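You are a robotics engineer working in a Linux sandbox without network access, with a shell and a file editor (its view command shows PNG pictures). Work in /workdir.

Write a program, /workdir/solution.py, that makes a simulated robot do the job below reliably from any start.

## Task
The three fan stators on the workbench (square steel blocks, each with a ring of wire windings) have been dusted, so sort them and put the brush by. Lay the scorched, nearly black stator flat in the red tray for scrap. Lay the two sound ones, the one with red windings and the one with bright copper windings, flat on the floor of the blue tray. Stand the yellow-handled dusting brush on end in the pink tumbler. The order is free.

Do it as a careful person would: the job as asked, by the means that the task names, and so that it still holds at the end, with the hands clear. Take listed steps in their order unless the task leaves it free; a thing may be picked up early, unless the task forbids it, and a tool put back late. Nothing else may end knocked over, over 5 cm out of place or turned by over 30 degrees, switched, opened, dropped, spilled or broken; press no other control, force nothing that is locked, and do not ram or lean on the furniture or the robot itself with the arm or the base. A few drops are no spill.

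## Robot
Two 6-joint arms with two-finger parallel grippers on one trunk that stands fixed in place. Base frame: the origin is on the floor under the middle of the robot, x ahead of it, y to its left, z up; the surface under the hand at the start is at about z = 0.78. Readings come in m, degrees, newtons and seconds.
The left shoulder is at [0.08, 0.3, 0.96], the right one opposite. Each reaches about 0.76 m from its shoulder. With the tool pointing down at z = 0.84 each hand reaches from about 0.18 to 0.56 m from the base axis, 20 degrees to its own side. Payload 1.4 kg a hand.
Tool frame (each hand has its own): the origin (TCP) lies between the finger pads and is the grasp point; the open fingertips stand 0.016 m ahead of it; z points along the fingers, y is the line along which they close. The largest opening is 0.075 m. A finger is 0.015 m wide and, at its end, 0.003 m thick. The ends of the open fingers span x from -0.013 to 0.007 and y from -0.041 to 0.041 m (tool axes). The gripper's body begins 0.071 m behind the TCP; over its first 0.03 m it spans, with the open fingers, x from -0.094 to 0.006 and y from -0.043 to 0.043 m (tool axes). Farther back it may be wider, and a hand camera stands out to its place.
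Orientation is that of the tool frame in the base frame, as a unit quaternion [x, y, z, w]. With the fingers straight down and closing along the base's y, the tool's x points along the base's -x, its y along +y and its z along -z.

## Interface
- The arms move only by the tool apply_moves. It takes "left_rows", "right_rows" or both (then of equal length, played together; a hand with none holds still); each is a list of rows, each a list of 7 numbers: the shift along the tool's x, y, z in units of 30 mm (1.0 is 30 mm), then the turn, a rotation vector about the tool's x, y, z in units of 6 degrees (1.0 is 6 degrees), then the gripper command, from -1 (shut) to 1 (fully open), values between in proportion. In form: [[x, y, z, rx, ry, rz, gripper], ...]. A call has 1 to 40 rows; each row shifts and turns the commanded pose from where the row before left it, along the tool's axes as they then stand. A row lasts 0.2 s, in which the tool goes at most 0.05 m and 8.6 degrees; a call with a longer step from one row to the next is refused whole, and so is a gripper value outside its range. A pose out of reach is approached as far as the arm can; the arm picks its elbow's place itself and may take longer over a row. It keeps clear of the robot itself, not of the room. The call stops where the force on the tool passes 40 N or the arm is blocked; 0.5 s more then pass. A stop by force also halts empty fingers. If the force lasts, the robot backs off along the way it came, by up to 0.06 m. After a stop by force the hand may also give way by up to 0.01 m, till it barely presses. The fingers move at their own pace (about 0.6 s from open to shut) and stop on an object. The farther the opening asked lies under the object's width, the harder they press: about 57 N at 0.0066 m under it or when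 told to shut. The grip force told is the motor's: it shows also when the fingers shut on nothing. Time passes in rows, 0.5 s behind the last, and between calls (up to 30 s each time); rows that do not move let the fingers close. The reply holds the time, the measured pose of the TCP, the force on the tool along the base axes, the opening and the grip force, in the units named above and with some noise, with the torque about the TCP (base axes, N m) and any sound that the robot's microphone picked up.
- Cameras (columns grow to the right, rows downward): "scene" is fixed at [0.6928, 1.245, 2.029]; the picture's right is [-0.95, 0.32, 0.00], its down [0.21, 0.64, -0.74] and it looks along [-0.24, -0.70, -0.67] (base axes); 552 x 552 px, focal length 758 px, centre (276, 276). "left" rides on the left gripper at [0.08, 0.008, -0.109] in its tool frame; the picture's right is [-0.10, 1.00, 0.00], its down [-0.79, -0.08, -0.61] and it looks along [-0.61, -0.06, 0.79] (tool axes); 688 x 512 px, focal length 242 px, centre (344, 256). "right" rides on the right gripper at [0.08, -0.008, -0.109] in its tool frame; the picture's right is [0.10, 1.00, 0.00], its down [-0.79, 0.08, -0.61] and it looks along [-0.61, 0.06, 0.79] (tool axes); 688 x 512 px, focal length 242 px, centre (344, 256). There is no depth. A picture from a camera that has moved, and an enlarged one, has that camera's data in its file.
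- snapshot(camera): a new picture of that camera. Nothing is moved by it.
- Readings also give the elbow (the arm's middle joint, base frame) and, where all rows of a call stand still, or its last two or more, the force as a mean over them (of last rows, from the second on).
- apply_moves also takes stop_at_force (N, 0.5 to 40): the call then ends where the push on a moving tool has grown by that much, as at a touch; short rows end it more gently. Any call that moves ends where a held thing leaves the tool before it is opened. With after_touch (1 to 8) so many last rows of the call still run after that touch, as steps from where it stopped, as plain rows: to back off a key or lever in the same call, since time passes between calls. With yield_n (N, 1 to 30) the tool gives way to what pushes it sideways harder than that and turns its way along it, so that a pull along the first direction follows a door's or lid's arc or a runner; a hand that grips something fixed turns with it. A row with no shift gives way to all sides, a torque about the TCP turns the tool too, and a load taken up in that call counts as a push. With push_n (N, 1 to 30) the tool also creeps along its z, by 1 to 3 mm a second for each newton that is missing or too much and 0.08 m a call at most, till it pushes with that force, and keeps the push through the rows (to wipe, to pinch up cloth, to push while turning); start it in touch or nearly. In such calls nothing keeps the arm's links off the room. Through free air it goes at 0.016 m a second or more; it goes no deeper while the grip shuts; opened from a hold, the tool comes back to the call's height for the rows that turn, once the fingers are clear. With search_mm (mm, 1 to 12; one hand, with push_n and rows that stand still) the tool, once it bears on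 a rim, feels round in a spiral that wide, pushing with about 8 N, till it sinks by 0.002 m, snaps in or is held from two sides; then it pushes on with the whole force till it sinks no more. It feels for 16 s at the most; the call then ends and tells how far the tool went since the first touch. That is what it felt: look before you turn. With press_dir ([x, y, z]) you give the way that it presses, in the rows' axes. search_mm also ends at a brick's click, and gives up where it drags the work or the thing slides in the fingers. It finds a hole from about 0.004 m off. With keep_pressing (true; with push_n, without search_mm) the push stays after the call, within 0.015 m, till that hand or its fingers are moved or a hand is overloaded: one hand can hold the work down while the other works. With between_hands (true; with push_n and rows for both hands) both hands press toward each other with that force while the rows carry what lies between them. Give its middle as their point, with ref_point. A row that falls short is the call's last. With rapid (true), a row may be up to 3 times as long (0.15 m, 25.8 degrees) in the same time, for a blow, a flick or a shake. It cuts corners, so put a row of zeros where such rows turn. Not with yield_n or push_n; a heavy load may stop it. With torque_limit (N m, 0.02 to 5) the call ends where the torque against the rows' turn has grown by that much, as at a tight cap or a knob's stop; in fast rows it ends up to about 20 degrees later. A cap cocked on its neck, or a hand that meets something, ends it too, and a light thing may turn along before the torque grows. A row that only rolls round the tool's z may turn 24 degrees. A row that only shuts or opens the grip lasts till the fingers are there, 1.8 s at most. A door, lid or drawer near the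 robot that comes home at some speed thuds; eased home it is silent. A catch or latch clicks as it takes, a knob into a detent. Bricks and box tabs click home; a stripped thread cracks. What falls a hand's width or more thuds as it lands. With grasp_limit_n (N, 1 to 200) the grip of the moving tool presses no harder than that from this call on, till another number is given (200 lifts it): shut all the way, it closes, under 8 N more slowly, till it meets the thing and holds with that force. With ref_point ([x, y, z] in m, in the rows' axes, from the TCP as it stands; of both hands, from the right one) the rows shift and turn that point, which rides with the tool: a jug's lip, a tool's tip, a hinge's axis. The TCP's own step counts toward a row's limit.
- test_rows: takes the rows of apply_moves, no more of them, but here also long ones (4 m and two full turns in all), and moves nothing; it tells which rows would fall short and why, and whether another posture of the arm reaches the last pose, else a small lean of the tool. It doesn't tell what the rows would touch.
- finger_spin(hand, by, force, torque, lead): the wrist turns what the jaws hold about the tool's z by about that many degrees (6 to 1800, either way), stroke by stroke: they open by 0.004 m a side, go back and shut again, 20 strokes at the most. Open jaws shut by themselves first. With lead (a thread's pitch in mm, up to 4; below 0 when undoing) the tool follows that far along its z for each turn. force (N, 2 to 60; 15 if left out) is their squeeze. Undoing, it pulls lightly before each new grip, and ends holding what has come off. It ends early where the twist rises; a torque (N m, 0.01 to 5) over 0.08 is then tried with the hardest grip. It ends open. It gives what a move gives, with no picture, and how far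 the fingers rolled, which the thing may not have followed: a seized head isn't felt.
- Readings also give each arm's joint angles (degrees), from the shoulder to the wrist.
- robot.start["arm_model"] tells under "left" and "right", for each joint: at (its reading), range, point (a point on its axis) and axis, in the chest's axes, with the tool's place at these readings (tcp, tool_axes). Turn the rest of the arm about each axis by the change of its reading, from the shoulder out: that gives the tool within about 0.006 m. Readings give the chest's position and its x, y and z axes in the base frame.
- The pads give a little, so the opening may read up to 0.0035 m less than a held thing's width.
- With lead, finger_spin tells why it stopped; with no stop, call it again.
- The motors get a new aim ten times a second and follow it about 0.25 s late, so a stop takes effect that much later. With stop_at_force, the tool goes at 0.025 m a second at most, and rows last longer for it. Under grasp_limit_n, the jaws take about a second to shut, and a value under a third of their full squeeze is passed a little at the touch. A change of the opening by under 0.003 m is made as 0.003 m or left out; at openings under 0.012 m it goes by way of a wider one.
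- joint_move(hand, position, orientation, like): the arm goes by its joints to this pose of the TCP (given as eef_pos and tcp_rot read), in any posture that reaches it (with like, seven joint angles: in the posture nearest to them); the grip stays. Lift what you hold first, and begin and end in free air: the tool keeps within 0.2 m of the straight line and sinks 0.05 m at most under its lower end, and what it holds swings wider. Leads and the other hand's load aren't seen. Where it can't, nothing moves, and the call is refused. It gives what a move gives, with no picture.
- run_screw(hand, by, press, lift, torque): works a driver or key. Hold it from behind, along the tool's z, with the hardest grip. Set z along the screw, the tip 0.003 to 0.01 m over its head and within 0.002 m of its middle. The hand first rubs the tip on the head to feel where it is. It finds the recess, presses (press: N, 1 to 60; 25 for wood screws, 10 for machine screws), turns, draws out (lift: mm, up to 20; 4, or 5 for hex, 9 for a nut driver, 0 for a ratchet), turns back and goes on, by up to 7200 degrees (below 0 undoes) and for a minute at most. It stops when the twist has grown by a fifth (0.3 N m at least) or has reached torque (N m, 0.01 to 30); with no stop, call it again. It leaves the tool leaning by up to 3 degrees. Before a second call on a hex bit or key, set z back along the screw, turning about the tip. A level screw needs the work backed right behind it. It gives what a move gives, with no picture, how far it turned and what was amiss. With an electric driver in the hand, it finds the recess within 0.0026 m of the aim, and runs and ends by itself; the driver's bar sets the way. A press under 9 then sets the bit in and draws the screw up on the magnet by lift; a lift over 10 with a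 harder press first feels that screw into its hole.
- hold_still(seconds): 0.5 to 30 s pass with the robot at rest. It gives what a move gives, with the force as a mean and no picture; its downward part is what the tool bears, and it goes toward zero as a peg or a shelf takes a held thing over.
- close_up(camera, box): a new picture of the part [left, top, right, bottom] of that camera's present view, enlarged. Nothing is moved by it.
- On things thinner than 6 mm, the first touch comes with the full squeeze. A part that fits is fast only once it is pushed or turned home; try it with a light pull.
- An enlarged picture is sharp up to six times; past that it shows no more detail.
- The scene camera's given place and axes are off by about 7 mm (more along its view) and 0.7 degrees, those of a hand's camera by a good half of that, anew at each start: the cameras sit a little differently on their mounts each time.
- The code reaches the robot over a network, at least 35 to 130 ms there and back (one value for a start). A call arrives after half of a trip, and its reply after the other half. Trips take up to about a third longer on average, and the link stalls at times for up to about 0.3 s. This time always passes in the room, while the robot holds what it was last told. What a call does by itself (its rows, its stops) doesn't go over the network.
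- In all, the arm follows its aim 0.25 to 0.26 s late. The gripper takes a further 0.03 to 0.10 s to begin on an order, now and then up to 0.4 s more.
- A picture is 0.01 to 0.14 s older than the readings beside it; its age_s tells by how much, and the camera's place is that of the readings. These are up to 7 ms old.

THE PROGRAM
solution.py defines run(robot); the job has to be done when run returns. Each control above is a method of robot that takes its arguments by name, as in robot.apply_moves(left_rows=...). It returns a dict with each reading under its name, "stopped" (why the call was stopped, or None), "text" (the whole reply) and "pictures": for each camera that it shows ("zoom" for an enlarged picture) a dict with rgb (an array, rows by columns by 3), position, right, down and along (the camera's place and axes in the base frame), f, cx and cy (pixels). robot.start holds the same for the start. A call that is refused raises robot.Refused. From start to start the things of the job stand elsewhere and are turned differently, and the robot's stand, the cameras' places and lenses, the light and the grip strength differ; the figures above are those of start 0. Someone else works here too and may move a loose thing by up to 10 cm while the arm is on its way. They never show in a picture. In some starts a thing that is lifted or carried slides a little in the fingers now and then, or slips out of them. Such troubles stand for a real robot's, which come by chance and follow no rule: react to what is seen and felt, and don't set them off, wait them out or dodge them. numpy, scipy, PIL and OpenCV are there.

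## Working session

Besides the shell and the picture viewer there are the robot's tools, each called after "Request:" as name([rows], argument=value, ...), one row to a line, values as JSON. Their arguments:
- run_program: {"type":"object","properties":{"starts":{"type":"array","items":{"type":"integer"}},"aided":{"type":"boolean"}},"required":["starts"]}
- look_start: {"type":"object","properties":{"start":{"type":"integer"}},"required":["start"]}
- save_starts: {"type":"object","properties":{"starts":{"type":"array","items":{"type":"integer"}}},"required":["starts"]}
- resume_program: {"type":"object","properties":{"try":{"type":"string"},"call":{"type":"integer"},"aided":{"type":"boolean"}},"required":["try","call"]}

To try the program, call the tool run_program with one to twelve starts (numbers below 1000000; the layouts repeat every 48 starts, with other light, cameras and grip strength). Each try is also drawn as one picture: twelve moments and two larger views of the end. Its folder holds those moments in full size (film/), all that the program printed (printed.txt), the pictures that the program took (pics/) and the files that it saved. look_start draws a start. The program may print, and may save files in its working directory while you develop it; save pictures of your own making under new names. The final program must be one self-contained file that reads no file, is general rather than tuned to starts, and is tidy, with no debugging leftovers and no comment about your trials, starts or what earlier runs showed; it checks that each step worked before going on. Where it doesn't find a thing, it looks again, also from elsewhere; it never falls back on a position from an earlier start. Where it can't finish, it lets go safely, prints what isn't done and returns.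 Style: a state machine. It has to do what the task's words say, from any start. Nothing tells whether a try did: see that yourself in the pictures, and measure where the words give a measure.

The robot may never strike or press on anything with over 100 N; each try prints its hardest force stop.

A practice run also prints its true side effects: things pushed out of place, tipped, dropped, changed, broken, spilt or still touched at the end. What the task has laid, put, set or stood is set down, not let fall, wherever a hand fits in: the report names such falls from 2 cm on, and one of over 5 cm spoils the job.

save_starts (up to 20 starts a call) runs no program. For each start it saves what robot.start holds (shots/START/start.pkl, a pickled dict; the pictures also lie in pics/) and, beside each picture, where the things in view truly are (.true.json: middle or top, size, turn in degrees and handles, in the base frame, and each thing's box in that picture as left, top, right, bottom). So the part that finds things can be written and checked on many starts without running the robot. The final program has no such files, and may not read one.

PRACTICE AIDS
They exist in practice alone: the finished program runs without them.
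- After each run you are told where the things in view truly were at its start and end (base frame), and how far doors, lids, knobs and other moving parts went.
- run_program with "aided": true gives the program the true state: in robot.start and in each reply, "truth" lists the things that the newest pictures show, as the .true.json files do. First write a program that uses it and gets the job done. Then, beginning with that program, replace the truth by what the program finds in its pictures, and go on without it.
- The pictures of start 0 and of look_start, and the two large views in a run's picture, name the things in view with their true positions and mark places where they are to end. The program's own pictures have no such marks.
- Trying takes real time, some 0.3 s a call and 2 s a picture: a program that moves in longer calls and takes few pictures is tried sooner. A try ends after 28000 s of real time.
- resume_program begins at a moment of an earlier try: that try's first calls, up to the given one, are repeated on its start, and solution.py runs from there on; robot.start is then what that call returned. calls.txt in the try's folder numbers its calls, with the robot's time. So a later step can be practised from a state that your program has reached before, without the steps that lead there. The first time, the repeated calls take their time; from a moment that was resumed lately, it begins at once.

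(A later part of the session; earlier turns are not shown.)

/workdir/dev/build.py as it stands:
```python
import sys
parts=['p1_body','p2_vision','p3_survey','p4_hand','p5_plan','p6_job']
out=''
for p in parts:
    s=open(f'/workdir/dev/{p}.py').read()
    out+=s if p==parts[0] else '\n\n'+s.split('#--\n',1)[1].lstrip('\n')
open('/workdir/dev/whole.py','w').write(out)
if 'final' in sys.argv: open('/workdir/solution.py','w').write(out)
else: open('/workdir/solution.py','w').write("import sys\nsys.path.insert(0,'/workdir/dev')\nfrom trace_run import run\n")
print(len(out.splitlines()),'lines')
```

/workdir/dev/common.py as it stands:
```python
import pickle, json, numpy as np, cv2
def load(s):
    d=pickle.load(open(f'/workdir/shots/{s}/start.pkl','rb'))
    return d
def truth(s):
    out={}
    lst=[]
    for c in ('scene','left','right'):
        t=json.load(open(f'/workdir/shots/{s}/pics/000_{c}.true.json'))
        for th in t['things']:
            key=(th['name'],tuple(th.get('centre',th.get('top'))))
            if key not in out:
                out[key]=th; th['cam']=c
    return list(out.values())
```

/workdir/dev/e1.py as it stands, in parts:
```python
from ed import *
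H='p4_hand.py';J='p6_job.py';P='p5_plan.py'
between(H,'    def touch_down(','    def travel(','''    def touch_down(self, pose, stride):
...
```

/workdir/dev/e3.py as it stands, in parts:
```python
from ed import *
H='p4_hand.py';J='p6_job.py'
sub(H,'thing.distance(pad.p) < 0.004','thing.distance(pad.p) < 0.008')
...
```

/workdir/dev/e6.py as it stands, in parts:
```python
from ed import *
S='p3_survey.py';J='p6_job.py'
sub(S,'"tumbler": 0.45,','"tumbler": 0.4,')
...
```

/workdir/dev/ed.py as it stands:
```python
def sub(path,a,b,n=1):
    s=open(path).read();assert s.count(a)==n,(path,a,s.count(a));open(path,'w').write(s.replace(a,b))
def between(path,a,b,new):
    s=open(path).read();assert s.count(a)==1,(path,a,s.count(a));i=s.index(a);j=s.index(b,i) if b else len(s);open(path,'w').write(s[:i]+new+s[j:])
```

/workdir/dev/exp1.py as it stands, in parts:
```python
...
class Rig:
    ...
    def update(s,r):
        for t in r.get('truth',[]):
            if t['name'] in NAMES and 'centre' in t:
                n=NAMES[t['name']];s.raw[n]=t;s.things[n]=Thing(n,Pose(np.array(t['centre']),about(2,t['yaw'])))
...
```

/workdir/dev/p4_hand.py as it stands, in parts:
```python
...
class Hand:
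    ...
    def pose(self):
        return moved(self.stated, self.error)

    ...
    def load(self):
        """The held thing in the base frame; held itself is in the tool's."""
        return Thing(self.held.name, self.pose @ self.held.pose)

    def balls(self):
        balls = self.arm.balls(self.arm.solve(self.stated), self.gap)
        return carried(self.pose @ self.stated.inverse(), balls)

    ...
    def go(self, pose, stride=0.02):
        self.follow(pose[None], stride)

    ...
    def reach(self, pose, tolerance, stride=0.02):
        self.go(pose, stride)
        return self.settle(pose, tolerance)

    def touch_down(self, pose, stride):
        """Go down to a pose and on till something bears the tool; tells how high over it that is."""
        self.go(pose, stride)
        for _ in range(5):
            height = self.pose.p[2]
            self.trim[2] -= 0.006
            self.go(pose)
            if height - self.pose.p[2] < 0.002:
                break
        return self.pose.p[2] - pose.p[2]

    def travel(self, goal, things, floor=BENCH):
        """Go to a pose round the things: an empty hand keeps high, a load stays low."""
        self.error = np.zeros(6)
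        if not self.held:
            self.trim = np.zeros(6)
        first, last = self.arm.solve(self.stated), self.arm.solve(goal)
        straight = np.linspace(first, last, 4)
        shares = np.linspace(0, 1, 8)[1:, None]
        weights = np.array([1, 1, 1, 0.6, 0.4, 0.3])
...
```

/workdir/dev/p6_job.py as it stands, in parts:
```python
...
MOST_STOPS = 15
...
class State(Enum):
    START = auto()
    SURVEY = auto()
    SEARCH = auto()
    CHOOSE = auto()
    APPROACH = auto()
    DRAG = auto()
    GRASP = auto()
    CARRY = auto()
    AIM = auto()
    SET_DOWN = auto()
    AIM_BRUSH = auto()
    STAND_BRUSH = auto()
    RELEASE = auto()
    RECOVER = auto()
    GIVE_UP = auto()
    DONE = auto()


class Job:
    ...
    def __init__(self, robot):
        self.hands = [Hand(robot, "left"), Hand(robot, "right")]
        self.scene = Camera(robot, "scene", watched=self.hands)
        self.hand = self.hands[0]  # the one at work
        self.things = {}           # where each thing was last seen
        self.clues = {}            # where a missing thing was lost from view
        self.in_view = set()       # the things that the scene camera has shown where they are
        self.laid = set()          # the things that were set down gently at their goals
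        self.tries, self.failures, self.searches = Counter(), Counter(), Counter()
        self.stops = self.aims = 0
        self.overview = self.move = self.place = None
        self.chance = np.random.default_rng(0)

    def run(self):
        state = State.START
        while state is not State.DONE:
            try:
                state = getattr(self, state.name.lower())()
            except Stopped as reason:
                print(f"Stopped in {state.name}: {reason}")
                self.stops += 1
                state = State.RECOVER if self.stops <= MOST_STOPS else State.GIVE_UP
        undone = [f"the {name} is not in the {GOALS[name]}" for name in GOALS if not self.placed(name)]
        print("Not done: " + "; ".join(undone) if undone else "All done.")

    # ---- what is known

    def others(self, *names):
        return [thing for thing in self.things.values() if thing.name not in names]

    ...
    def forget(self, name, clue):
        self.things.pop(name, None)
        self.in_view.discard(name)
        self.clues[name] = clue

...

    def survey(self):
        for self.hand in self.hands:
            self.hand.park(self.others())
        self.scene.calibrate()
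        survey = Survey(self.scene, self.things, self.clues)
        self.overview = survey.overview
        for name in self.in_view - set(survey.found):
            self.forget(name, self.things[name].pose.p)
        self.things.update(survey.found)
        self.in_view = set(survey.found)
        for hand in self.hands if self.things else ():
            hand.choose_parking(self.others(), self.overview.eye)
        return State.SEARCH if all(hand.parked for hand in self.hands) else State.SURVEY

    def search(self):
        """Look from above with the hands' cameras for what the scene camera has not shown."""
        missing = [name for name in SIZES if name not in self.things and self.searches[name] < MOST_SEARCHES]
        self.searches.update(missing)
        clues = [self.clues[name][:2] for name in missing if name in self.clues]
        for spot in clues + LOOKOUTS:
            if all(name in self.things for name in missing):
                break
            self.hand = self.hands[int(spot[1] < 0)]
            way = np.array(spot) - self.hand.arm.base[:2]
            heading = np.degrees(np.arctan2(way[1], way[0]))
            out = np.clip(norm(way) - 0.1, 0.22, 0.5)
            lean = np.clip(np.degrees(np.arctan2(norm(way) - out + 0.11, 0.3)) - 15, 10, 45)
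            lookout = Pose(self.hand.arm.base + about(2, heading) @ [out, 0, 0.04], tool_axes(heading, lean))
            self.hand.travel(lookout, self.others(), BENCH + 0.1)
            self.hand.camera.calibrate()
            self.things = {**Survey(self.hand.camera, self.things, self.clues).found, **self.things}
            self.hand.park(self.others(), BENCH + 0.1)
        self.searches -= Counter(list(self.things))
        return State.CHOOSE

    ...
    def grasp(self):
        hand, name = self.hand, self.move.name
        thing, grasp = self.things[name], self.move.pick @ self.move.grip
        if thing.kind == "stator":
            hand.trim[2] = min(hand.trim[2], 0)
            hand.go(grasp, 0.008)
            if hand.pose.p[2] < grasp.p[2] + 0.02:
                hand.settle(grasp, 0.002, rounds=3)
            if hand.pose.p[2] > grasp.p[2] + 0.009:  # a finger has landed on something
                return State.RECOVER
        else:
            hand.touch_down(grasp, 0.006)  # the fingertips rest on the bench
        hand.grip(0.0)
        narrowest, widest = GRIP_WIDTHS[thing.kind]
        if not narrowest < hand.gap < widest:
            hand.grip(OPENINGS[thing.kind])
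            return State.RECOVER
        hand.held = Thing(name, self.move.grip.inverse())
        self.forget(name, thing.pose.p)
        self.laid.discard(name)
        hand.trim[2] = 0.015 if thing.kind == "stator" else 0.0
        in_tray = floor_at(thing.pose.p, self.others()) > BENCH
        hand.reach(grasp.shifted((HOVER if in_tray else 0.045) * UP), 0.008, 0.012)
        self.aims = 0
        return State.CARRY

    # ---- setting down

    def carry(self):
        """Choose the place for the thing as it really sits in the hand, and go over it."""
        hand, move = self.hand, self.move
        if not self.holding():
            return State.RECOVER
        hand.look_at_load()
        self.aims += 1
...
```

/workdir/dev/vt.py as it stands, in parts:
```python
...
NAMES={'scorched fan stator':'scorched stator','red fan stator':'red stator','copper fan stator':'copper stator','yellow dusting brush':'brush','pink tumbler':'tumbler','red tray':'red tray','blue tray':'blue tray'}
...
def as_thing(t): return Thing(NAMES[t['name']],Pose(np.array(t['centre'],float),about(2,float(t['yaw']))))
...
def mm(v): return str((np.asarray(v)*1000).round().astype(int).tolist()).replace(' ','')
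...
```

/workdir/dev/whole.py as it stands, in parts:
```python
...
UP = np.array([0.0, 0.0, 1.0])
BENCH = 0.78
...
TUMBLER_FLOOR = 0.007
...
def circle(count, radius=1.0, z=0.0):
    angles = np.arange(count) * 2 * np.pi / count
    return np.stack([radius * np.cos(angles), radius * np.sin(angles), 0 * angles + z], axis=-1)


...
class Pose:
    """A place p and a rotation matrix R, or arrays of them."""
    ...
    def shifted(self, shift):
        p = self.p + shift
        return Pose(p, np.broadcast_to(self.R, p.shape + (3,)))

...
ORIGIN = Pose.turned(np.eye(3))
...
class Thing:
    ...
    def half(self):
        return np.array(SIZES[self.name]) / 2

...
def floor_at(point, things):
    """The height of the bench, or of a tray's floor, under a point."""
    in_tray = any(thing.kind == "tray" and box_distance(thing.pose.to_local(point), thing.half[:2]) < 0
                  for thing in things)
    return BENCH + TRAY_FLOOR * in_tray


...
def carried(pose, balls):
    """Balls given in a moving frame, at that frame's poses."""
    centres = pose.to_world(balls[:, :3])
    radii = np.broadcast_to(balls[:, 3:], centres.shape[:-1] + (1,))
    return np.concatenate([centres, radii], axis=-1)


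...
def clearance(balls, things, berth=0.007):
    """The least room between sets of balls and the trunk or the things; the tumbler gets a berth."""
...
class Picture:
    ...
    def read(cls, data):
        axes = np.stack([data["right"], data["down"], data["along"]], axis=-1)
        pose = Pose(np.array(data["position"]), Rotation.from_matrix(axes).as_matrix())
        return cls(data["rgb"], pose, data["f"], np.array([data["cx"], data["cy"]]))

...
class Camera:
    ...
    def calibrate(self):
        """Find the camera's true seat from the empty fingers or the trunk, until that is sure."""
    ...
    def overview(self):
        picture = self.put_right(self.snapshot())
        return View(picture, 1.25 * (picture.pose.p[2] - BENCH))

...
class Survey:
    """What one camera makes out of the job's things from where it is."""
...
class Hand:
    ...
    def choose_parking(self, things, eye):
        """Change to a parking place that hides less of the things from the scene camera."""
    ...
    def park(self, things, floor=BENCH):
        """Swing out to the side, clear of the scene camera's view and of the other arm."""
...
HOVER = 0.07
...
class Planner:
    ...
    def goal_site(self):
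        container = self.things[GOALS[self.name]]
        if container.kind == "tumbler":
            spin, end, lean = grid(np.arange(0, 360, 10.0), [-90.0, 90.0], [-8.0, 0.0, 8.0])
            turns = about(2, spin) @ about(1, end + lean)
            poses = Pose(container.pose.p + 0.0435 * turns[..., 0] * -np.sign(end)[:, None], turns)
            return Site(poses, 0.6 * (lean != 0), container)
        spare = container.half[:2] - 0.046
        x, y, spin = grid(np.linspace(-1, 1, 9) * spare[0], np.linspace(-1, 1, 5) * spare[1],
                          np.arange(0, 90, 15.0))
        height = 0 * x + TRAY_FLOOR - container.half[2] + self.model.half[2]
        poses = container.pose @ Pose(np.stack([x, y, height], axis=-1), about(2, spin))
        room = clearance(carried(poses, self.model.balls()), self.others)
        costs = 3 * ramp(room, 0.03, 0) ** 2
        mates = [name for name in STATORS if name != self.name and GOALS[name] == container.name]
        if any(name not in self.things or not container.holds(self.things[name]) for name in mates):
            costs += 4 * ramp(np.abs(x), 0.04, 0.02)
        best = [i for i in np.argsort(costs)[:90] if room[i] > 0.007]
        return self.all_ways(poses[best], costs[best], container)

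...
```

Request:
run_program(starts=[103,123,106,111,128,137,141,142], aided=true)

```text
start 103: the program ran to its end; ended at 107 s after 94 calls; force stops 0; side effects: none; picture: runs/023_start103/film.png
truly, at the start (base frame, m): scorched fan stator middle [0.282, 0.05, 0.802], turned 61.0 degrees; red tray top [0.335, 0.235, 0.783], turned -46.0 degrees; red fan stator middle [0.557, -0.204, 0.799], turned 15.0 degrees; blue tray top [0.357, -0.198, 0.783], turned 17.0 degrees; copper fan stator middle [0.534, -0.093, 0.804], turned -111.0 degrees; yellow dusting brush middle [0.344, -0.025, 0.785], turned 178.0 degrees; pink tumbler middle [0.527, 0.038, 0.829], turned 18.0 degrees; red tray middle [0.335, 0.235, 0.805], turned -46.0 degrees; blue tray middle [0.357, -0.198, 0.794], turned 17.0 degrees; stator bolt middle [0.517, 0.35, 0.783], turned -130.0 degrees; fan rotor middle [0.567, 0.251, 0.796], turned -70.0 degrees; fan regulator board middle [0.58, -0.375, 0.788], turned -86.0 degrees; stator bolt middle [0.599, 0.475, 0.783], turned -15.0 degrees; fan capacitor middle [0.55, 0.54, 0.787], turned -30.0 degrees; hank of copper wire middle [0.715, -0.145, 0.786], turned -80.0 degrees; hank of burnt wire middle [0.745, -0.225, 0.786], turned -80.0 degrees
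truly, at the end (base frame, m): scorched fan stator middle [0.282, 0.05, 0.802], turned 61.0 degrees; red tray top [0.335, 0.235, 0.783], turned -46.0 degrees; red fan stator middle [0.557, -0.204, 0.799], turned 15.0 degrees; blue tray top [0.357, -0.198, 0.783], turned 17.0 degrees; copper fan stator middle [0.534, -0.093, 0.804], turned -111.0 degrees; yellow dusting brush middle [0.519, 0.055, 0.862], turned 118.0 degrees; pink tumbler middle [0.527, 0.038, 0.829], turned 18.0 degrees; red tray middle [0.335, 0.235, 0.805], turned -46.0 degrees
truly, parts that move: bench scale tare button slides from 0 (shut) to 2 (open) mm: -0 at the start, -0 to -0 on the way, -0 at the end; test key slides from 0 (shut) to 2 (open) mm: -0 at the start, -0 to -0 on the way, -0 at the end
Not done: the scorched stator is not in the red tray; the red stator is not in the blue tray; the copper stator is not in the blue tray
calls 94 t 103.6 real 141 tries {'scorched stator': 99, 'red stator': 99, 'copper stator': 99, 'brush': 2}

start 123: the program ran to its end; ended at 77 s after 72 calls; force stops 0; side effects: none; picture: runs/023_start123/film.png
truly, at the start (base frame, m): scorched fan stator middle [0.442, 0.059, 0.802], turned 122.0 degrees; red tray top [0.431, 0.249, 0.783], turned -18.0 degrees; red fan stator middle [0.564, -0.166, 0.799], turned 102.0 degrees; blue tray top [0.444, -0.341, 0.783], turned 38.0 degrees; copper fan stator middle [0.643, -0.071, 0.804], turned 156.0 degrees; yellow dusting brush middle [0.523, -0.006, 0.785], turned -89.0 degrees; pink tumbler middle [0.613, 0.081, 0.829], turned -131.0 degrees; red tray middle [0.431, 0.249, 0.805], turned -18.0 degrees; blue tray middle [0.444, -0.341, 0.794], turned 38.0 degrees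; stator bolt middle [0.617, 0.35, 0.783], turned -130.0 degrees; fan rotor middle [0.667, 0.251, 0.796], turned -70.0 degrees; fan regulator board middle [0.68, -0.375, 0.788], turned -86.0 degrees; stator bolt middle [0.685, 0.383, 0.783], turned -60.0 degrees; fan capacitor middle [0.65, 0.54, 0.787], turned -30.0 degrees
truly, at the end (base frame, m): scorched fan stator middle [0.442, 0.059, 0.802], turned 122.0 degrees; red tray top [0.431, 0.249, 0.783], turned -18.0 degrees; red fan stator middle [0.564, -0.166, 0.799], turned 102.0 degrees; blue tray top [0.444, -0.341, 0.783], turned 38.0 degrees; copper fan stator middle [0.643, -0.071, 0.804], turned 156.0 degrees; yellow dusting brush middle [0.622, 0.072, 0.863], turned -66.0 degrees; pink tumbler middle [0.613, 0.081, 0.829], turned -131.0 degrees
truly, parts that move: test key slides from 0 (shut) to 2 (open) mm: -0 at the start, -0 to -0 on the way, -0 at the end; tester power key slides from 0 (shut) to 2 (open) mm: -0 at the start, -0 to -0 on the way, -0 at the end
Not done: the scorched stator is not in the red tray; the red stator is not in the blue tray; the copper stator is not in the blue tray
calls 72 t 72.3 real 105 tries {'scorched stator': 99, 'red stator': 99, 'copper stator': 99, 'brush': 1}

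start 106: the program ran to its end; ended at 60 s after 63 calls; force stops 0; side effects: none; picture: runs/023_start106/film.png
truly, at the start (base frame, m): scorched fan stator middle [0.228, -0.199, 0.802], turned 53.0 degrees; red tray top [0.43, -0.136, 0.783], turned -140.0 degrees; red fan stator middle [0.243, -0.425, 0.799], turned -28.0 degrees; blue tray top [0.002, -0.497, 0.783], turned 30.0 degrees; copper fan stator middle [0.385, -0.425, 0.804], turned 93.0 degrees; yellow dusting brush middle [0.201, -0.283, 0.785], turned -41.0 degrees; pink tumbler middle [0.353, -0.268, 0.829], turned -166.0 degrees; red tray middle [0.43, -0.136, 0.805], turned -140.0 degrees; blue tray middle [0.002, -0.497, 0.794], turned 30.0 degrees; hank of copper wire middle [0.403, -0.608, 0.786], turned -125.0 degrees; fan rotor middle [0.578, -0.223, 0.796], turned -115.0 degrees; fan regulator board middle [0.145, -0.675, 0.788], turned -131.0 degrees; test key middle [0.537, -0.568, 0.832], slid to -0.0 (shut 0.0, open 0.002); stator bolt middle [0.613, -0.118, 0.783], turned -175.0 degrees; tester power key middle [0.573, -0.604, 0.832], slid to -0.0 (shut 0.0, open 0.002)
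truly, at the end (base frame, m): scorched fan stator middle [0.228, -0.199, 0.802], turned 53.0 degrees; red tray top [0.43, -0.136, 0.783], turned -140.0 degrees; red fan stator middle [0.243, -0.425, 0.799], turned -28.0 degrees; blue tray top [0.002, -0.497, 0.783], turned 30.0 degrees; copper fan stator middle [0.385, -0.425, 0.804], turned 93.0 degrees; yellow dusting brush middle [0.371, -0.279, 0.862], turned -39.0 degrees; pink tumbler middle [0.357, -0.267, 0.829], turned -166.0 degrees; fan regulator board middle [0.145, -0.675, 0.788], turned -131.0 degrees; blue tray middle [0.002, -0.497, 0.794], turned 30.0 degrees; hank of copper wire middle [0.403, -0.608, 0.786], turned -125.0 degrees; hank of burnt wire middle [0.368, -0.686, 0.786], turned -125.0 degrees; lead of the bench iron middle [0.195, -0.83, 0.786]; bench scale tare button middle [0.395, -0.756, 0.799], slid to -0.0 (shut 0.0, open 0.002); test key middle [0.537, -0.568, 0.832], slid to -0.0 (shut 0.0, open 0.002); station power key middle [0.339, -0.905, 0.87], slid to -0.0 (shut 0.0, open 0.002); blue soldering iron middle [0.178, -0.949, 0.822], turned -45.0 degrees
truly, parts that move: test key slides from 0 (shut) to 2 (open) mm: -0 at the start, -0 to -0 on the way, -0 at the end; tester power key slides from 0 (shut) to 2 (open) mm: -0 at the start, -0 to -0 on the way, -0 at the end; bench scale tare button slides from 0 (shut) to 2 (open) mm: -0 at the start, -0 to -0 on the way, -0 at the end; station power key slides from 0 (shut) to 2 (open) mm: -0 at the start, -0 to -0 on the way, -0 at the end
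Not done: the scorched stator is not in the red tray; the red stator is not in the blue tray; the copper stator is not in the blue tray
calls 63 t 56.4 real 89 tries {'scorched stator': 99, 'red stator': 99, 'copper stator': 99, 'brush': 1}

start 111: the program ran to its end; ended at 118 s after 108 calls; force stops 0; side effects: none; picture: runs/023_start111/film.png
truly, at the start (base frame, m): scorched fan stator middle [0.532, 0.043, 0.802], turned -101.0 degrees; red tray top [0.426, 0.297, 0.783], turned 62.0 degrees; red fan stator middle [0.677, -0.236, 0.799], turned 53.0 degrees; blue tray top [0.45, -0.267, 0.783], turned -87.0 degrees; copper fan stator middle [0.571, -0.043, 0.804], turned -80.0 degrees; yellow dusting brush middle [0.428, -0.11, 0.785], turned 0.0 degrees; pink tumbler middle [0.672, -0.026, 0.829], turned -45.0 degrees; red tray middle [0.426, 0.297, 0.805], turned 62.0 degrees; blue tray middle [0.45, -0.267, 0.794], turned -87.0 degrees; stator bolt middle [0.617, 0.3, 0.783], turned -130.0 degrees; fan rotor middle [0.667, 0.201, 0.796], turned -70.0 degrees; stator bolt middle [0.663, 0.397, 0.783], turned 20.0 degrees; stator bolt middle [0.685, 0.333, 0.783], turned -60.0 degrees; fan regulator board middle [0.68, -0.425, 0.788], turned -86.0 degrees; fan capacitor middle [0.65, 0.49, 0.787], turned -30.0 degrees; stator bolt middle [0.699, 0.425, 0.783], turned -15.0 degrees
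truly, at the end (base frame, m): scorched fan stator middle [0.532, 0.043, 0.802], turned -101.0 degrees; red tray top [0.426, 0.297, 0.783], turned 62.0 degrees; red fan stator middle [0.677, -0.236, 0.799], turned 53.0 degrees; blue tray top [0.45, -0.267, 0.783], turned -87.0 degrees; copper fan stator middle [0.571, -0.043, 0.804], turned -80.0 degrees; yellow dusting brush middle [0.661, -0.019, 0.863], turned 156.0 degrees; pink tumbler middle [0.672, -0.026, 0.829], turned -45.0 degrees
truly, parts that move: test key slides from 0 (shut) to 2 (open) mm: -0 at the start, -0 to -0 on the way, -0 at the end; tester power key slides from 0 (shut) to 2 (open) mm: -0 at the start, -0 to -0 on the way, -0 at the end; bench scale tare button slides from 0 (shut) to 2 (open) mm: -0 at the start, -0 to -0 on the way, -0 at the end
Not done: the scorched stator is not in the red tray; the red stator is not in the blue tray; the copper stator is not in the blue tray
calls 108 t 114.6 real 156 tries {'scorched stator': 99, 'red stator': 99, 'copper stator': 99, 'brush': 3}

start 128: the program ran to its end; ended at 129 s after 117 calls; force stops 0; side effects: none; picture: runs/023_start128/film.png
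truly, at the start (base frame, m): scorched fan stator middle [0.466, 0.112, 0.802], turned 164.0 degrees; red tray top [0.46, 0.246, 0.783], turned -89.0 degrees; red fan stator middle [0.557, -0.215, 0.799], turned 75.0 degrees; blue tray top [0.453, -0.389, 0.783], turned 162.0 degrees; copper fan stator middle [0.514, -0.012, 0.804], turned -24.0 degrees; yellow dusting brush middle [0.424, -0.133, 0.785], turned 165.0 degrees; pink tumbler middle [0.648, -0.005, 0.829], turned -157.0 degrees; red tray middle [0.46, 0.246, 0.805], turned -89.0 degrees; blue tray middle [0.453, -0.389, 0.794], turned 162.0 degrees; stator bolt middle [0.617, 0.3, 0.783], turned -130.0 degrees; fan rotor middle [0.667, 0.201, 0.796], turned -70.0 degrees; stator bolt middle [0.663, 0.397, 0.783], turned 20.0 degrees; stator bolt middle [0.685, 0.333, 0.783], turned -60.0 degrees; fan regulator board middle [0.68, -0.425, 0.788], turned -86.0 degrees; fan capacitor middle [0.65, 0.49, 0.787], turned -30.0 degrees; stator bolt middle [0.699, 0.425, 0.783], turned -15.0 degrees
truly, at the end (base frame, m): scorched fan stator middle [0.466, 0.112, 0.802], turned 164.0 degrees; red tray top [0.46, 0.246, 0.783], turned -89.0 degrees; red fan stator middle [0.557, -0.215, 0.799], turned 75.0 degrees; blue tray top [0.453, -0.389, 0.783], turned 162.0 degrees; copper fan stator middle [0.514, -0.012, 0.804], turned -24.0 degrees; yellow dusting brush middle [0.64, -0.02, 0.862], turned -120.0 degrees; pink tumbler middle [0.649, -0.004, 0.829], turned -157.0 degrees; blue tray middle [0.453, -0.389, 0.794], turned 162.0 degrees
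truly, parts that move: test key slides from 0 (shut) to 2 (open) mm: -0 at the start, -0 to -0 on the way, -0 at the end; tester power key slides from 0 (shut) to 2 (open) mm: -0 at the start, -0 to -0 on the way, -0 at the end
Not done: the scorched stator is not in the red tray; the red stator is not in the blue tray; the copper stator is not in the blue tray
calls 117 t 125.0 real 148 tries {'scorched stator': 99, 'red stator': 99, 'copper stator': 99, 'brush': 3}

start 137: the program ran to its end; ended at 112 s after 99 calls; force stops 0; side effects: none; picture: runs/023_start137/film.png
truly, at the start (base frame, m): scorched fan stator middle [0.396, 0.094, 0.802], turned 58.0 degrees; red tray top [0.446, 0.358, 0.783], turned 32.0 degrees; red fan stator middle [0.665, -0.194, 0.799], turned 113.0 degrees; blue tray top [0.431, -0.37, 0.783], turned 16.0 degrees; copper fan stator middle [0.628, 0.032, 0.804], turned 61.0 degrees; yellow dusting brush middle [0.505, -0.056, 0.785], turned 8.0 degrees; pink tumbler middle [0.623, 0.136, 0.829], turned 112.0 degrees; red tray middle [0.446, 0.358, 0.805], turned 32.0 degrees; blue tray middle [0.431, -0.37, 0.794], turned 16.0 degrees; stator bolt middle [0.617, 0.35, 0.783], turned -130.0 degrees; fan rotor middle [0.667, 0.251, 0.796], turned -70.0 degrees; fan regulator board middle [0.68, -0.375, 0.788], turned -86.0 degrees; fan capacitor middle [0.65, 0.54, 0.787], turned -30.0 degrees
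truly, at the end (base frame, m): scorched fan stator middle [0.396, 0.094, 0.802], turned 58.0 degrees; red tray top [0.446, 0.358, 0.783], turned 32.0 degrees; red fan stator middle [0.665, -0.194, 0.799], turned 113.0 degrees; blue tray top [0.431, -0.37, 0.783], turned 16.0 degrees; copper fan stator middle [0.628, 0.032, 0.804], turned 61.0 degrees; yellow dusting brush middle [0.615, 0.128, 0.858], turned -140.0 degrees; pink tumbler middle [0.623, 0.136, 0.829], turned 113.0 degrees; blue tray middle [0.431, -0.37, 0.794], turned 16.0 degrees; red tray middle [0.446, 0.358, 0.805], turned 32.0 degrees
truly, parts that move: test key slides from 0 (shut) to 2 (open) mm: -0 at the start, -0 to -0 on the way, -0 at the end; tester power key slides from 0 (shut) to 2 (open) mm: -0 at the start, -0 to -0 on the way, -0 at the end
Not done: the scorched stator is not in the red tray; the red stator is not in the blue tray; the copper stator is not in the blue tray
calls 99 t 108.3 real 127 tries {'scorched stator': 99, 'red stator': 99, 'copper stator': 99, 'brush': 2}

start 141: the program ran to its end; ended at 74 s after 64 calls; force stops 0; side effects: none; picture: runs/023_start141/film.png
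truly, at the start (base frame, m): scorched fan stator middle [0.325, 0.069, 0.802], turned -93.0 degrees; red tray top [0.48, 0.228, 0.783], turned 12.0 degrees; red fan stator middle [0.601, -0.207, 0.799], turned -36.0 degrees; blue tray top [0.457, -0.354, 0.783], turned -93.0 degrees; copper fan stator middle [0.568, -0.018, 0.804], turned -180.0 degrees; yellow dusting brush middle [0.382, -0.046, 0.785], turned -158.0 degrees; pink tumbler middle [0.538, 0.077, 0.829], turned 67.0 degrees; blue tray middle [0.457, -0.354, 0.794], turned -93.0 degrees; red tray middle [0.48, 0.228, 0.805], turned 12.0 degrees; stator bolt middle [0.567, 0.35, 0.783], turned -130.0 degrees; fan rotor middle [0.617, 0.251, 0.796], turned -70.0 degrees; fan regulator board middle [0.63, -0.375, 0.788], turned -86.0 degrees; fan capacitor middle [0.6, 0.54, 0.787], turned -30.0 degrees; hank of copper wire middle [0.765, -0.145, 0.786], turned -80.0 degrees; lead of the bench iron middle [0.775, -0.449, 0.786]; hank of burnt wire middle [0.795, -0.225, 0.786], turned -80.0 degrees
truly, at the end (base frame, m): scorched fan stator middle [0.325, 0.069, 0.802], turned -93.0 degrees; red tray top [0.48, 0.228, 0.783], turned 12.0 degrees; red fan stator middle [0.601, -0.207, 0.799], turned -36.0 degrees; blue tray top [0.457, -0.354, 0.783], turned -93.0 degrees; copper fan stator middle [0.568, -0.018, 0.804], turned -180.0 degrees; yellow dusting brush middle [0.532, 0.091, 0.862], turned 123.0 degrees; pink tumbler middle [0.543, 0.075, 0.829], turned 67.0 degrees; blue tray middle [0.457, -0.354, 0.794], turned -93.0 degrees
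truly, parts that move: test key slides from 0 (shut) to 2 (open) mm: -0 at the start, -0 to -0 on the way, -0 at the end; tester power key slides from 0 (shut) to 2 (open) mm: -0 at the start, -0 to -0 on the way, -0 at the end
Not done: the scorched stator is not in the red tray; the red stator is not in the blue tray; the copper stator is not in the blue tray
calls 64 t 69.4 real 94 tries {'scorched stator': 99, 'red stator': 99, 'copper stator': 99, 'brush': 1}

start 142: the program ran to its end; ended at 69 s after 70 calls; force stops 0; side effects: none; picture: runs/023_start142/film.png
truly, at the start (base frame, m): scorched fan stator middle [0.385, 0.133, 0.802], turned 178.0 degrees; red tray top [0.448, 0.33, 0.783], turned 141.0 degrees; red fan stator middle [0.558, -0.118, 0.799], turned -149.0 degrees; blue tray top [0.478, -0.31, 0.783], turned -81.0 degrees; copper fan stator middle [0.639, 0.073, 0.804], turned 179.0 degrees; yellow dusting brush middle [0.455, -0.003, 0.785], turned -69.0 degrees; pink tumbler middle [0.507, 0.138, 0.829], turned -54.0 degrees; red tray middle [0.448, 0.33, 0.805], turned 141.0 degrees; blue tray middle [0.478, -0.31, 0.794], turned -81.0 degrees; stator bolt middle [0.617, 0.4, 0.783], turned -130.0 degrees; fan rotor middle [0.667, 0.301, 0.796], turned -70.0 degrees; fan regulator board middle [0.68, -0.325, 0.788], turned -86.0 degrees; fan capacitor middle [0.65, 0.59, 0.787], turned -30.0 degrees; lead of the bench iron middle [0.825, -0.399, 0.786]
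truly, at the end (base frame, m): scorched fan stator middle [0.385, 0.133, 0.802], turned 178.0 degrees; red tray top [0.448, 0.33, 0.783], turned 141.0 degrees; red fan stator middle [0.558, -0.118, 0.799], turned -149.0 degrees; blue tray top [0.478, -0.31, 0.783], turned -81.0 degrees; copper fan stator middle [0.639, 0.073, 0.804], turned 179.0 degrees; yellow dusting brush middle [0.505, 0.125, 0.859], turned -131.0 degrees; pink tumbler middle [0.507, 0.138, 0.829], turned -53.0 degrees; red tray middle [0.448, 0.33, 0.805], turned 141.0 degrees
truly, parts that move: test key slides from 0 (shut) to 2 (open) mm: -0 at the start, -0 to -0 on the way, -0 at the end
Not done: the scorched stator is not in the red tray; the red stator is not in the blue tray; the copper stator is not in the blue tray
calls 70 t 64.7 real 98 tries {'scorched stator': 99, 'red stator': 99, 'copper stator': 99, 'brush': 1}
```

```bash
cd /workdir/dev; python3 brief.py '023*' | grep -v '^$'
```

```text
== 023_start103
14 brush right cost 3.1 lean -5 grip [35,0,11]  to None | t-1/-15 g248 26CAR t1/-12 REL[2,2,2]
45 brush left cost 0.4 lean -5 grip [37,0,11]  to tumbler | t2/-10 g251 60CAR sb:T[5,-8,-12][0,-9,-5] t-21/-30 REL[1,5,-9]
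== 023_start106
13 brush right cost 1.1 lean -10 grip [39,0,12]  to tumbler | cal right 0.85 t-2/-9 g25 28CAR 29load[0,0,13][0,-22,2]gap0.025 35load[0,0,13][0,-20,1]gap0.025 sb:T[-2,9,-12][-4,4,-7] t-25/-29 REL[10,-5,-9]
== 023_start111
13 brush right cost 1.7 lean 5 grip [35,0,11]  to tumbler | 20fit:brush0.07 20sightF:brush 20REC
30 brush right cost 6.8 lean 10 grip [-45,0,12]  to None | t0/-15 g15 44CAR t2/-13 REL[2,-6,1]
64 brush right cost 0.4 lean -5 grip [37,0,11]  to tumbler | t2/-15 g252 74CAR sb:T[13,-4,-10][3,2,2] t-15/-27 REL[-1,0,-9]
== 023_start123
17 brush right cost 3.1 lean -10 grip [39,0,12]  to tumbler | t3/-14 g252 36CAR sb:T[-18,10,10][-3,3,-2] t-19/-33 REL[6,-3,-9]
== 023_start128
14 brush right cost 1.9 lean 0 grip [36,0,11]  to None | 21fit:brush-0.01 21sightF:brush 21REC
32 brush right cost 1.9 lean 0 grip [36,0,11]  to None | t1/-12 g252 47CAR t4/-12 REL[3,-6,3]
67 brush right cost 0.4 lean -10 grip [39,0,12]  to tumbler | t3/-11 g25 82CAR sb:T[13,6,-18][4,3,0] t-18/-31 REL[-5,2,-9]
== 023_start137
13 brush right cost 2.3 lean 25 grip [29,0,12]  to None | t12/3 g246 28CAR 29load[11,0,9][0,-4,-1]gap0.0246 t0/-13 REL[-4,-4,1]
47 brush right cost 0.4 lean -5 grip [37,0,11]  to tumbler | t4/-7 g251 63CAR sb:T[14,-3,-28][1,-3,-6] t-23/-40 REL[1,2,-9]
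== 023_start141
13 brush left cost 0.4 lean -10 grip [39,0,12]  to tumbler | t3/-9 g252 29CAR sb:T[19,-17,0][7,-11,6] t-13/-25 REL[-4,8,-9]
== 023_start142
15 brush right cost 0.8 lean -5 grip [37,0,11]  to tumbler | t3/-10 g25 33CAR sb:T[-3,0,0][3,3,-2] t-19/-33 REL[0,-2,-9]
```

```bash
cd /workdir/dev; sed -n '/^ 13 /,/^ 36 /p' ../runs/023_start137/trace.txt | cut -c1-130 | grep -v "29  .*fit"| head -40; python3 - <<'E'
import pickle,numpy as np
for n,s,F,q in pickle.load(open('/workdir/runs/023_start137/forces.pkl','rb')):
    if 14<n<30: print(n,s,np.round(F),np.round(q))
E
cat t26.py | head -40
```

```text
 13   9.8   found scene tumtu[3,0] redtr[1,-1] blutr[3,2] redst[3,2] copst[3,1] scost[2,-1] brubr[3,0]
 13   9.8 SEARCH
 13   9.8 CHOOSE
 13   9.8   move brush right cost 2.3 lean 25 grip [29,0,12]  to None
 13   9.8 APPROACH
 15  19.1   cal right 1.03
 16  20.1   settle True [-3,0,-6][0,1,0] trim [0,0,0][0,0,0]
 17  20.1   fit brush 0.88 d [2,15,6]
 17  20.1   sight brush True err [0,-15,-7][0,1,0]
 19  22.4   settle True [0,-1,-2][0,0,0] trim [-2,1,-6][0,0,0]
 20  22.4   fit brush 0.87 d [-2,0,-1]
 20  22.4   sight brush True err [1,-14,-6][0,1,2]
 24  25.8   settle True [0,0,2][0,0,0] trim [2,3,9][1,-1,1]
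 24  25.8 GRASP
 26  28.4   touch 12 trim 3
 27  29.4   gap 0.0246
 28  31.0   settle True [1,0,13][0,0,0] trim [2,3,0][1,-1,1]
 28  31.0 CARRY
 29  31.0   load True [11,0,9][0,-4,-1] gap 0.0246 tr [3,-1,-3]
 30  35.0 AIM
 30  35.0   settle True [-1,-4,5][0,0,-1] trim [2,3,0][1,-1,1]
 30  35.0 SET_DOWN
 35  40.8   touch 0 trim -13
 35  40.8 RELEASE z [0] true [-4,-4,1]
 38  44.2   fit brush 0.89 d [4,4,1]
 38  44.2   sight brush True err [-3,-4,-1][0,0,1]
 38  44.2 SURVEY
 47  49.0   found scene tumtu[3,0] redtr[1,-1] blutr[3,2] scost[2,-1] redst[3,2] copst[3,1] brubr[3,1]
 47  49.0 SEARCH
 47  49.0 CHOOSE
 47  49.0   move brush right cost 0.4 lean -5 grip [37,0,11]  to tumbler
 47  49.0 APPROACH
 50  57.5   fit brush 0.94 d [3,6,-2]
 50  57.5   sight brush True err [-2,-5,2][0,0,1]
 52  60.0   settle True [1,0,2][0,0,0] trim [-3,3,-6][0,1,0]
 53  60.0   fit brush 0.88 d [-3,0,0]
 53  60.0   sight brush True err [1,-5,2][0,0,1]
 58  64.2   settle True [-1,-1,-1][0,0,0] trim [2,0,5][0,-1,0]
 58  64.2 GRASP
 61  67.6   touch 4 trim -7
16 approach [-7. -4. -1.] [29. 52.  0. 55. 49. 99. 19.]
18 approach [ 0. -1.  1.] [ 30.  54.   0.  60.  42. 100.  21.]
19 approach [-0. -0.  2.] [ 31.  55.   0.  60.  41. 101.  21.]
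21 approach [2. 1. 1.] [ 31.  55.   0.  61.  41. 102.  24.]
22 approach [ 3.  3. -1.] [ 31.  55.   0.  62.  40. 102.  23.]
23 approach [ 3.  1. -2.] [ 30.  55.   0.  61.  41. 101.  23.]
24 approach [ 2.  2. -1.] [ 31.  54.   0.  61.  41. 101.  22.]
25 grasp [2. 1. 1.] [ 30.  55.   0.  63.  37. 101.  22.]
26 grasp [-6. -3.  2.] [ 31.  55.   0.  63.  36. 101.  22.]
27 grasp [2. 2. 3.] [ 31.  55.   0.  63.  36. 101.  22.]
28 grasp [-0. -1. -4.] [ 31.  54.   0.  60.  42. 101.  22.]
"""planner over all layouts, sequentially"""
from vt import *
from common import *
import whole as W
class H: pass
hands=[]
for n,s in(('L',1),('R',-1)):
    h=H();h.arm=W.Arm(s);h.name=n;hands.append(h)
class OV:
    def __init__(s,eye): s.eye=eye;s.picture=s
    def project(s,p): return p
    def sample(s,n,p,h): return np.ones(p.shape[:-1])
for s in ([int(a) for a in sys.argv[1:]] or range(48)):
    T={NAMES[t['name']]:W.Thing(NAMES[t['name']],W.Pose(np.array(t['centre'],float),about(2,float(t['yaw'])))) for t in truth(s) if t['name'] in NAMES and 'centre' in t}
    J=W.Job.__new__(W.Job);J.hands=hands;J.things=T;J.overview=OV(np.array(load(s)['pictures']['scene']['position']));J.tries=Counter();J.failures=Counter();J.laid=set();J.chance=np.random.default_rng(0)
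    o=[];t0=time.time();hard=False
    while J.choose() is W.State.APPROACH:
        m=J.move;J.failures[m.name]=0
        if m.drag: P=m.site.poses
        else:
            c=J.planner(m.name,0,True).table(m.hand.arm,m.site,m.grip[None])[:,0];P=m.site.poses[c.argmin()]
        T[m.name]=W.Thing(m.name,P);g=m.pick@m.grip
        if m.site.container: J.laid.add(m.name)
        if m.cost>2.5 or not m.site.container: o.append(f"{m.name[:3]}{m.hand.name}{m.cost:.1f}/{np.degrees(np.arcsin(-g.R[2,0])):.0f}"+('D'+mm((P.p-m.pick.p)[:2]) if m.drag else '' if m.site.container else 'S')+('down' if m.name=='brush' and m.grip.p[0]<0 else ''))
    left=[n for n in GOALS if not J.placed(n)]
    if o or left: print(s,' '.join(o),'LEFT '+str(left) if left else '',f'{time.time()-t0:.0f}s')
```

```bash
cd /workdir/dev; python3 - <<'E'
from vt import *
from common import *
for s in range(48):
    for t in truth(s):
        if t['name'] in NAMES and 'centre' in t and NAMES[t['name']] in GOALS:
            th=as_thing(t);b=carried(th.pose.shifted(np.outer(np.arange(0,.08,.01),UP)),th.balls())
            c=clearance(b,[]).min()
            if c<.012: print(s,th.name,mm(th.pose.p),t['yaw'],round(c*1e3))
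E
ls ../runs/023_start106/ ../runs/023_start106/film; python3 fits.py 023_start106:13-29 2>&1 | tail -3; cat fits.py | head -30
```

```text
10 brush [201,-283,785] -41.0 -23
../runs/023_start106/:
calls.txt
film
film.png
fits.pkl
forces.pkl
pics
printed.txt
solution.py
trace.txt

../runs/023_start106/film:
00_0s.png
01_4s.png
02_4s.png
03_13s.png
04_18s.png
05_25s.png
06_37s.png
07_43s.png
08_48s.png
09_53s.png
10_56s.png
11_60s.png
7
"""python3 fits.py RUN:from-to[:part,part] ... : draw the fits"""
import sys,pickle,glob,cv2,numpy as np
def drawfit(e,w):
    rgb=cv2.imdecode(e['rgb'],1);k=w/max(rgb.shape[:2]);im=cv2.resize(rgb,None,fx=k,fy=k,interpolation=cv2.INTER_AREA)
    for f,wt,P in e['marks']:
        l=(P-e['pose'][0])@e['pose'][1]
        for u,v in (e['c']+e['f']*l[:,:2]/np.maximum(l[:,2:],.005))*k:
            if wt>0 and abs(u)<1e4 and abs(v)<1e4: cv2.circle(im,(int(u*8-4),int(v*8-4)),24 if f=='hole' else 5,(0,255,0) if f in('edge','hole') else (0,255,255),1 if f=='hole' else -1,cv2.LINE_AA,3)
    c=np.zeros((w,w,3),np.uint8);c[:im.shape[0],:im.shape[1]]=im[:w,:w];t=f"{e['n']} {e['state'][:7]} {e['name'][:10]} {e['match']:.2f}"
    cv2.putText(c,t,(2,12),0,.42,(0,0,0),3);cv2.putText(c,t,(2,12),0,.42,(255,255,255));return c
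def save(ims,cols):
    while len(ims)%cols: ims.append(ims[0]*0)
    cv2.imwrite('/workdir/view/a.png',np.vstack([np.hstack(ims[i:i+cols]) for i in range(0,len(ims),cols)])[...,::-1])
def run_fits(r): return pickle.load(open(sorted(glob.glob(f'/workdir/runs/*start{r}' if '_' not in r else f'/workdir/runs/{r}'))[-1]+'/fits.pkl','rb'))
def pick(args):
    out=[]
    for a in args:
        r,span,*parts=a.split(':');lo,hi=(span.split('-')*2)[:2];parts=parts[0].split(',') if parts else ['']
        out+=[e for e in run_fits(r) if int(lo)<=e['n']<=int(hi) and any(k in e['name']+e['state'] for k in parts)]
    return out
if __name__=='__main__':
    F=pick(sys.argv[1:]);cols=3 if len(F)<=3 else 4 if len(F)<=8 else 5 if len(F)<=10 else 6;save([drawfit(e,min(380,1500//cols)) for e in F[:24]],cols);print(len(F))
```

View /workdir/runs/023_start106/film.png

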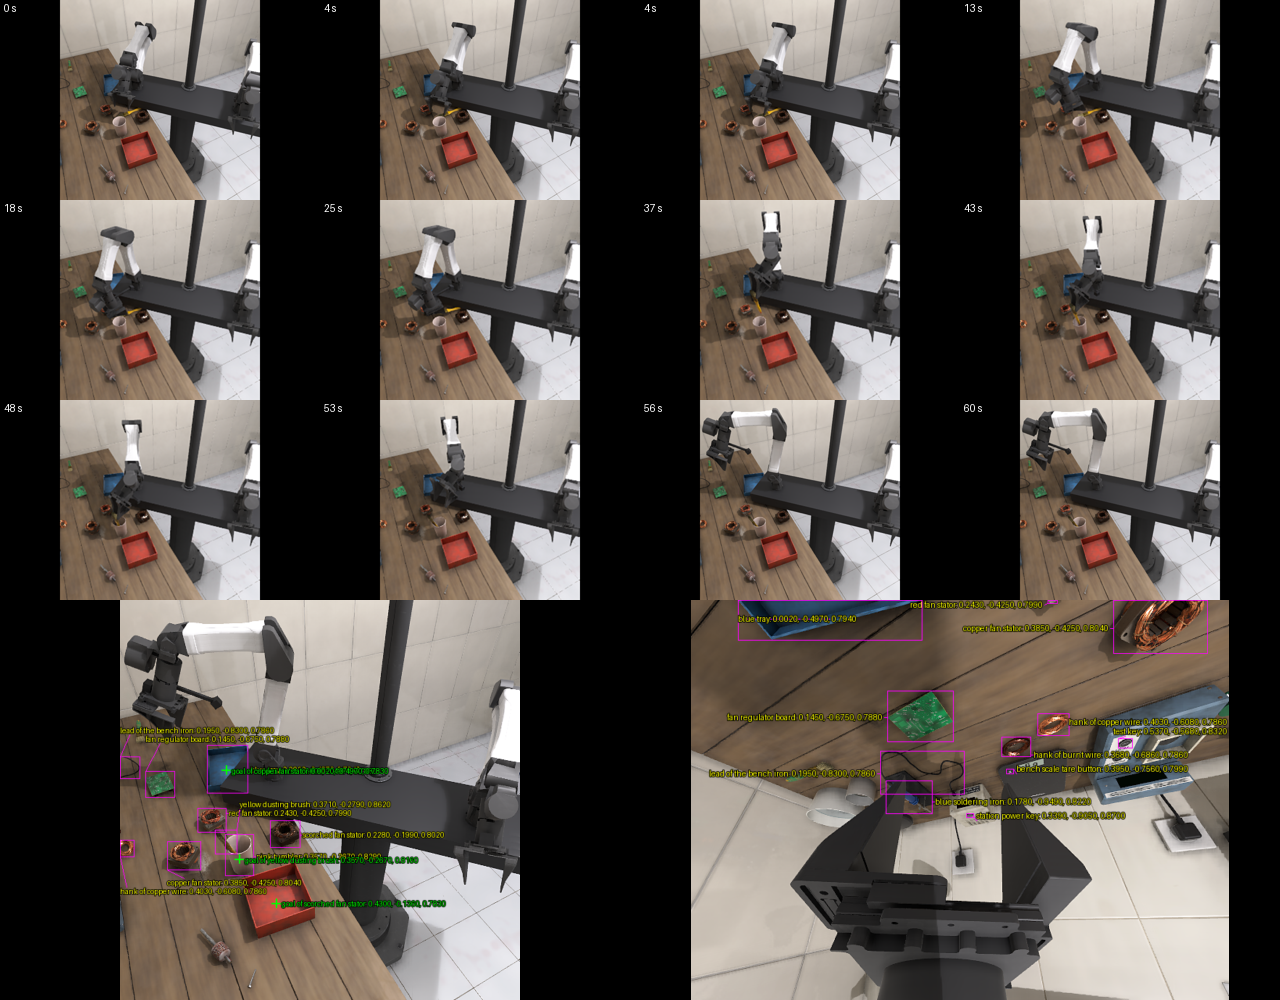

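```bash
cd /workdir/dev; python3 - <<'E'
from ed import *
between('p4_hand.py','    def touch_down(self','    def travel(','''    def touch_down(self, pose, stride):
        """Go down to a pose and on till something bears the tool; tells how high over it that is.

        Well above the pose, one halt may be no more than the joints' friction.
        """
        self.go(pose, stride)
        halts = 0
        for _ in range(6):
            height = self.pose.p[2]
            self.trim[2] -= 0.006
            self.go(pose)
            halts = halts + 1 if height - self.pose.p[2] < 0.002 else 0
            if halts >= (2 if height > pose.p[2] + 0.007 else 1):
                break
        return self.pose.p[2] - pose.p[2]

''')
sub('p6_job.py','''        if thing.kind == "stator":
            hand.trim[2] = min(hand.trim[2], 0)
            hand.go''','''        hand.trim[2] = min(hand.trim[2], 0)
        if thing.kind == "stator":
            hand.go''')
between('p6_job.py','''        hand.trim[2] = 0.015 if''','    # ---- setting down','''        self.aims = 0
        return State.LIFT

    def lift(self):
        """Raise the thing, but first draw it out if the trunk overhangs it."""
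        hand, load = self.hand, self.hand.load
        shifts = np.multiply.outer(np.arange(0, 0.07, 0.01), circle(12)).reshape(-1, 3)
        balls = np.concatenate([hand.balls(), carried(load.pose, load.balls())])
        room = clearance(carried(ORIGIN.shifted(shifts), balls), self.others())
        headroom = clearance(carried(load.pose.shifted(shifts + 0.04 * UP), load.balls()), [])
        shift = shifts[((headroom > 0.008) & (room >= min(room[0], 0.005))).argmax()]
        start = (self.move.pick @ self.move.grip).shifted(shift)
        hand.trim[2] = 0.015 if load.kind == "stator" else 0.0
        if shift.any():
            hand.go(start.shifted(0.006 * UP), 0.008)
        in_tray = floor_at(load.pose.p, self.others()) > BENCH
        hand.reach(start.shifted((HOVER if in_tray else 0.045) * UP), 0.008, 0.012)
        return State.CARRY

''')
sub('p6_job.py','    GRASP = auto()\n','    GRASP = auto()\n    LIFT = auto()\n')
E
python3 build.py; awk 'length>110' whole.py | wc -l; awk 'length>100' whole.py | wc -l; python3 -m pyflakes whole.py 2>&1 | head; python3 - <<'E'
import re,collections
s=open('/workdir/dev/whole.py').read()
c=collections.Counter(re.findall(r'\w+',s))
print([w for w in set(re.findall(r'def (\w+)',s)+re.findall(r'^\s*([A-Z_]+) =',s,re.M)+re.findall(r'self\.(\w+)',s)) if c[w]<2])
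print([k for k in re.findall(r'^        "([a-z ]+)":',s,re.M) if s.count(f'"{k}"')<2])
E
```

```text
1813 lines
3
43
python3.13: No module named pyflakes
['release', 'aim_brush', 'TUMBLER_FLOOR', 'recover', 'choose', 'search', 'carry', '__getitem__', 'lift', 'aim', 'approach', 'give_up', 'set_down', '__matmul__', 'stand_brush']
[]
```

```bash
cd /workdir/dev; python3 - <<'E'
from ed import *
sub('p5_plan.py','''            poses = Pose(container.pose.p + 0.0435 * turns[..., 0] * -np.sign(end)[:, None], turns)
''','''            out = self.model.half[0] - container.half[2] + TUMBLER_FLOOR + 0.005
            poses = Pose(container.pose.p - out * turns[..., 0] * np.sign(end)[:, None], turns)
''')
sub('p6_job.py','''            except Stopped as reason:
                print(f"Stopped in {state.name}: {reason}")
                self.stops += 1
                state = State.RECOVER if self.stops <= MOST_STOPS else State.GIVE_UP
''','''            except Exception as reason:  # whatever went wrong, the hand must not be left as it is
                print(f"Stopped in {state.name}: {reason!r}")
                self.stops += 1
                if state is State.GIVE_UP:
                    break
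                state = State.RECOVER if self.stops <= MOST_STOPS else State.GIVE_UP
''')
between('p6_job.py','    def survey(self):','    def search(self)','''    def survey(self):
        """Look with the scene camera, and again if the arms can be parked more out of its way."""
        for _ in range(3):
            for self.hand in self.hands:
                self.hand.park(self.others())
            self.scene.calibrate()
            survey = Survey(self.scene, self.things, self.clues)
            self.overview = survey.overview
            for name in self.in_view - set(survey.found):
                self.forget(name, self.things[name].pose.p)
            self.things.update(survey.found)
            self.in_view = set(survey.found)
            for hand in self.hands if self.things else ():
                hand.choose_parking(self.others(), self.overview.eye)
            if all(hand.parked for hand in self.hands):
                break
        return State.SEARCH

''')
E
echo all > mode.txt; python3 build.py; awk 'length>110' whole.py
```

```text
1820 lines
        stays = within(change_between(container.pose, seen.pose), 0.012, 6 if container.kind == "tray" else 999)
        if not (self.container_stays() and hand.sight(site.container, self.others("tumbler"), doubt, 0.06)[1]):
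        if within(off, 0.03, 12.0) and hand.reach(self.tool_over(site.rise), 0.003) and self.container_stays():
```

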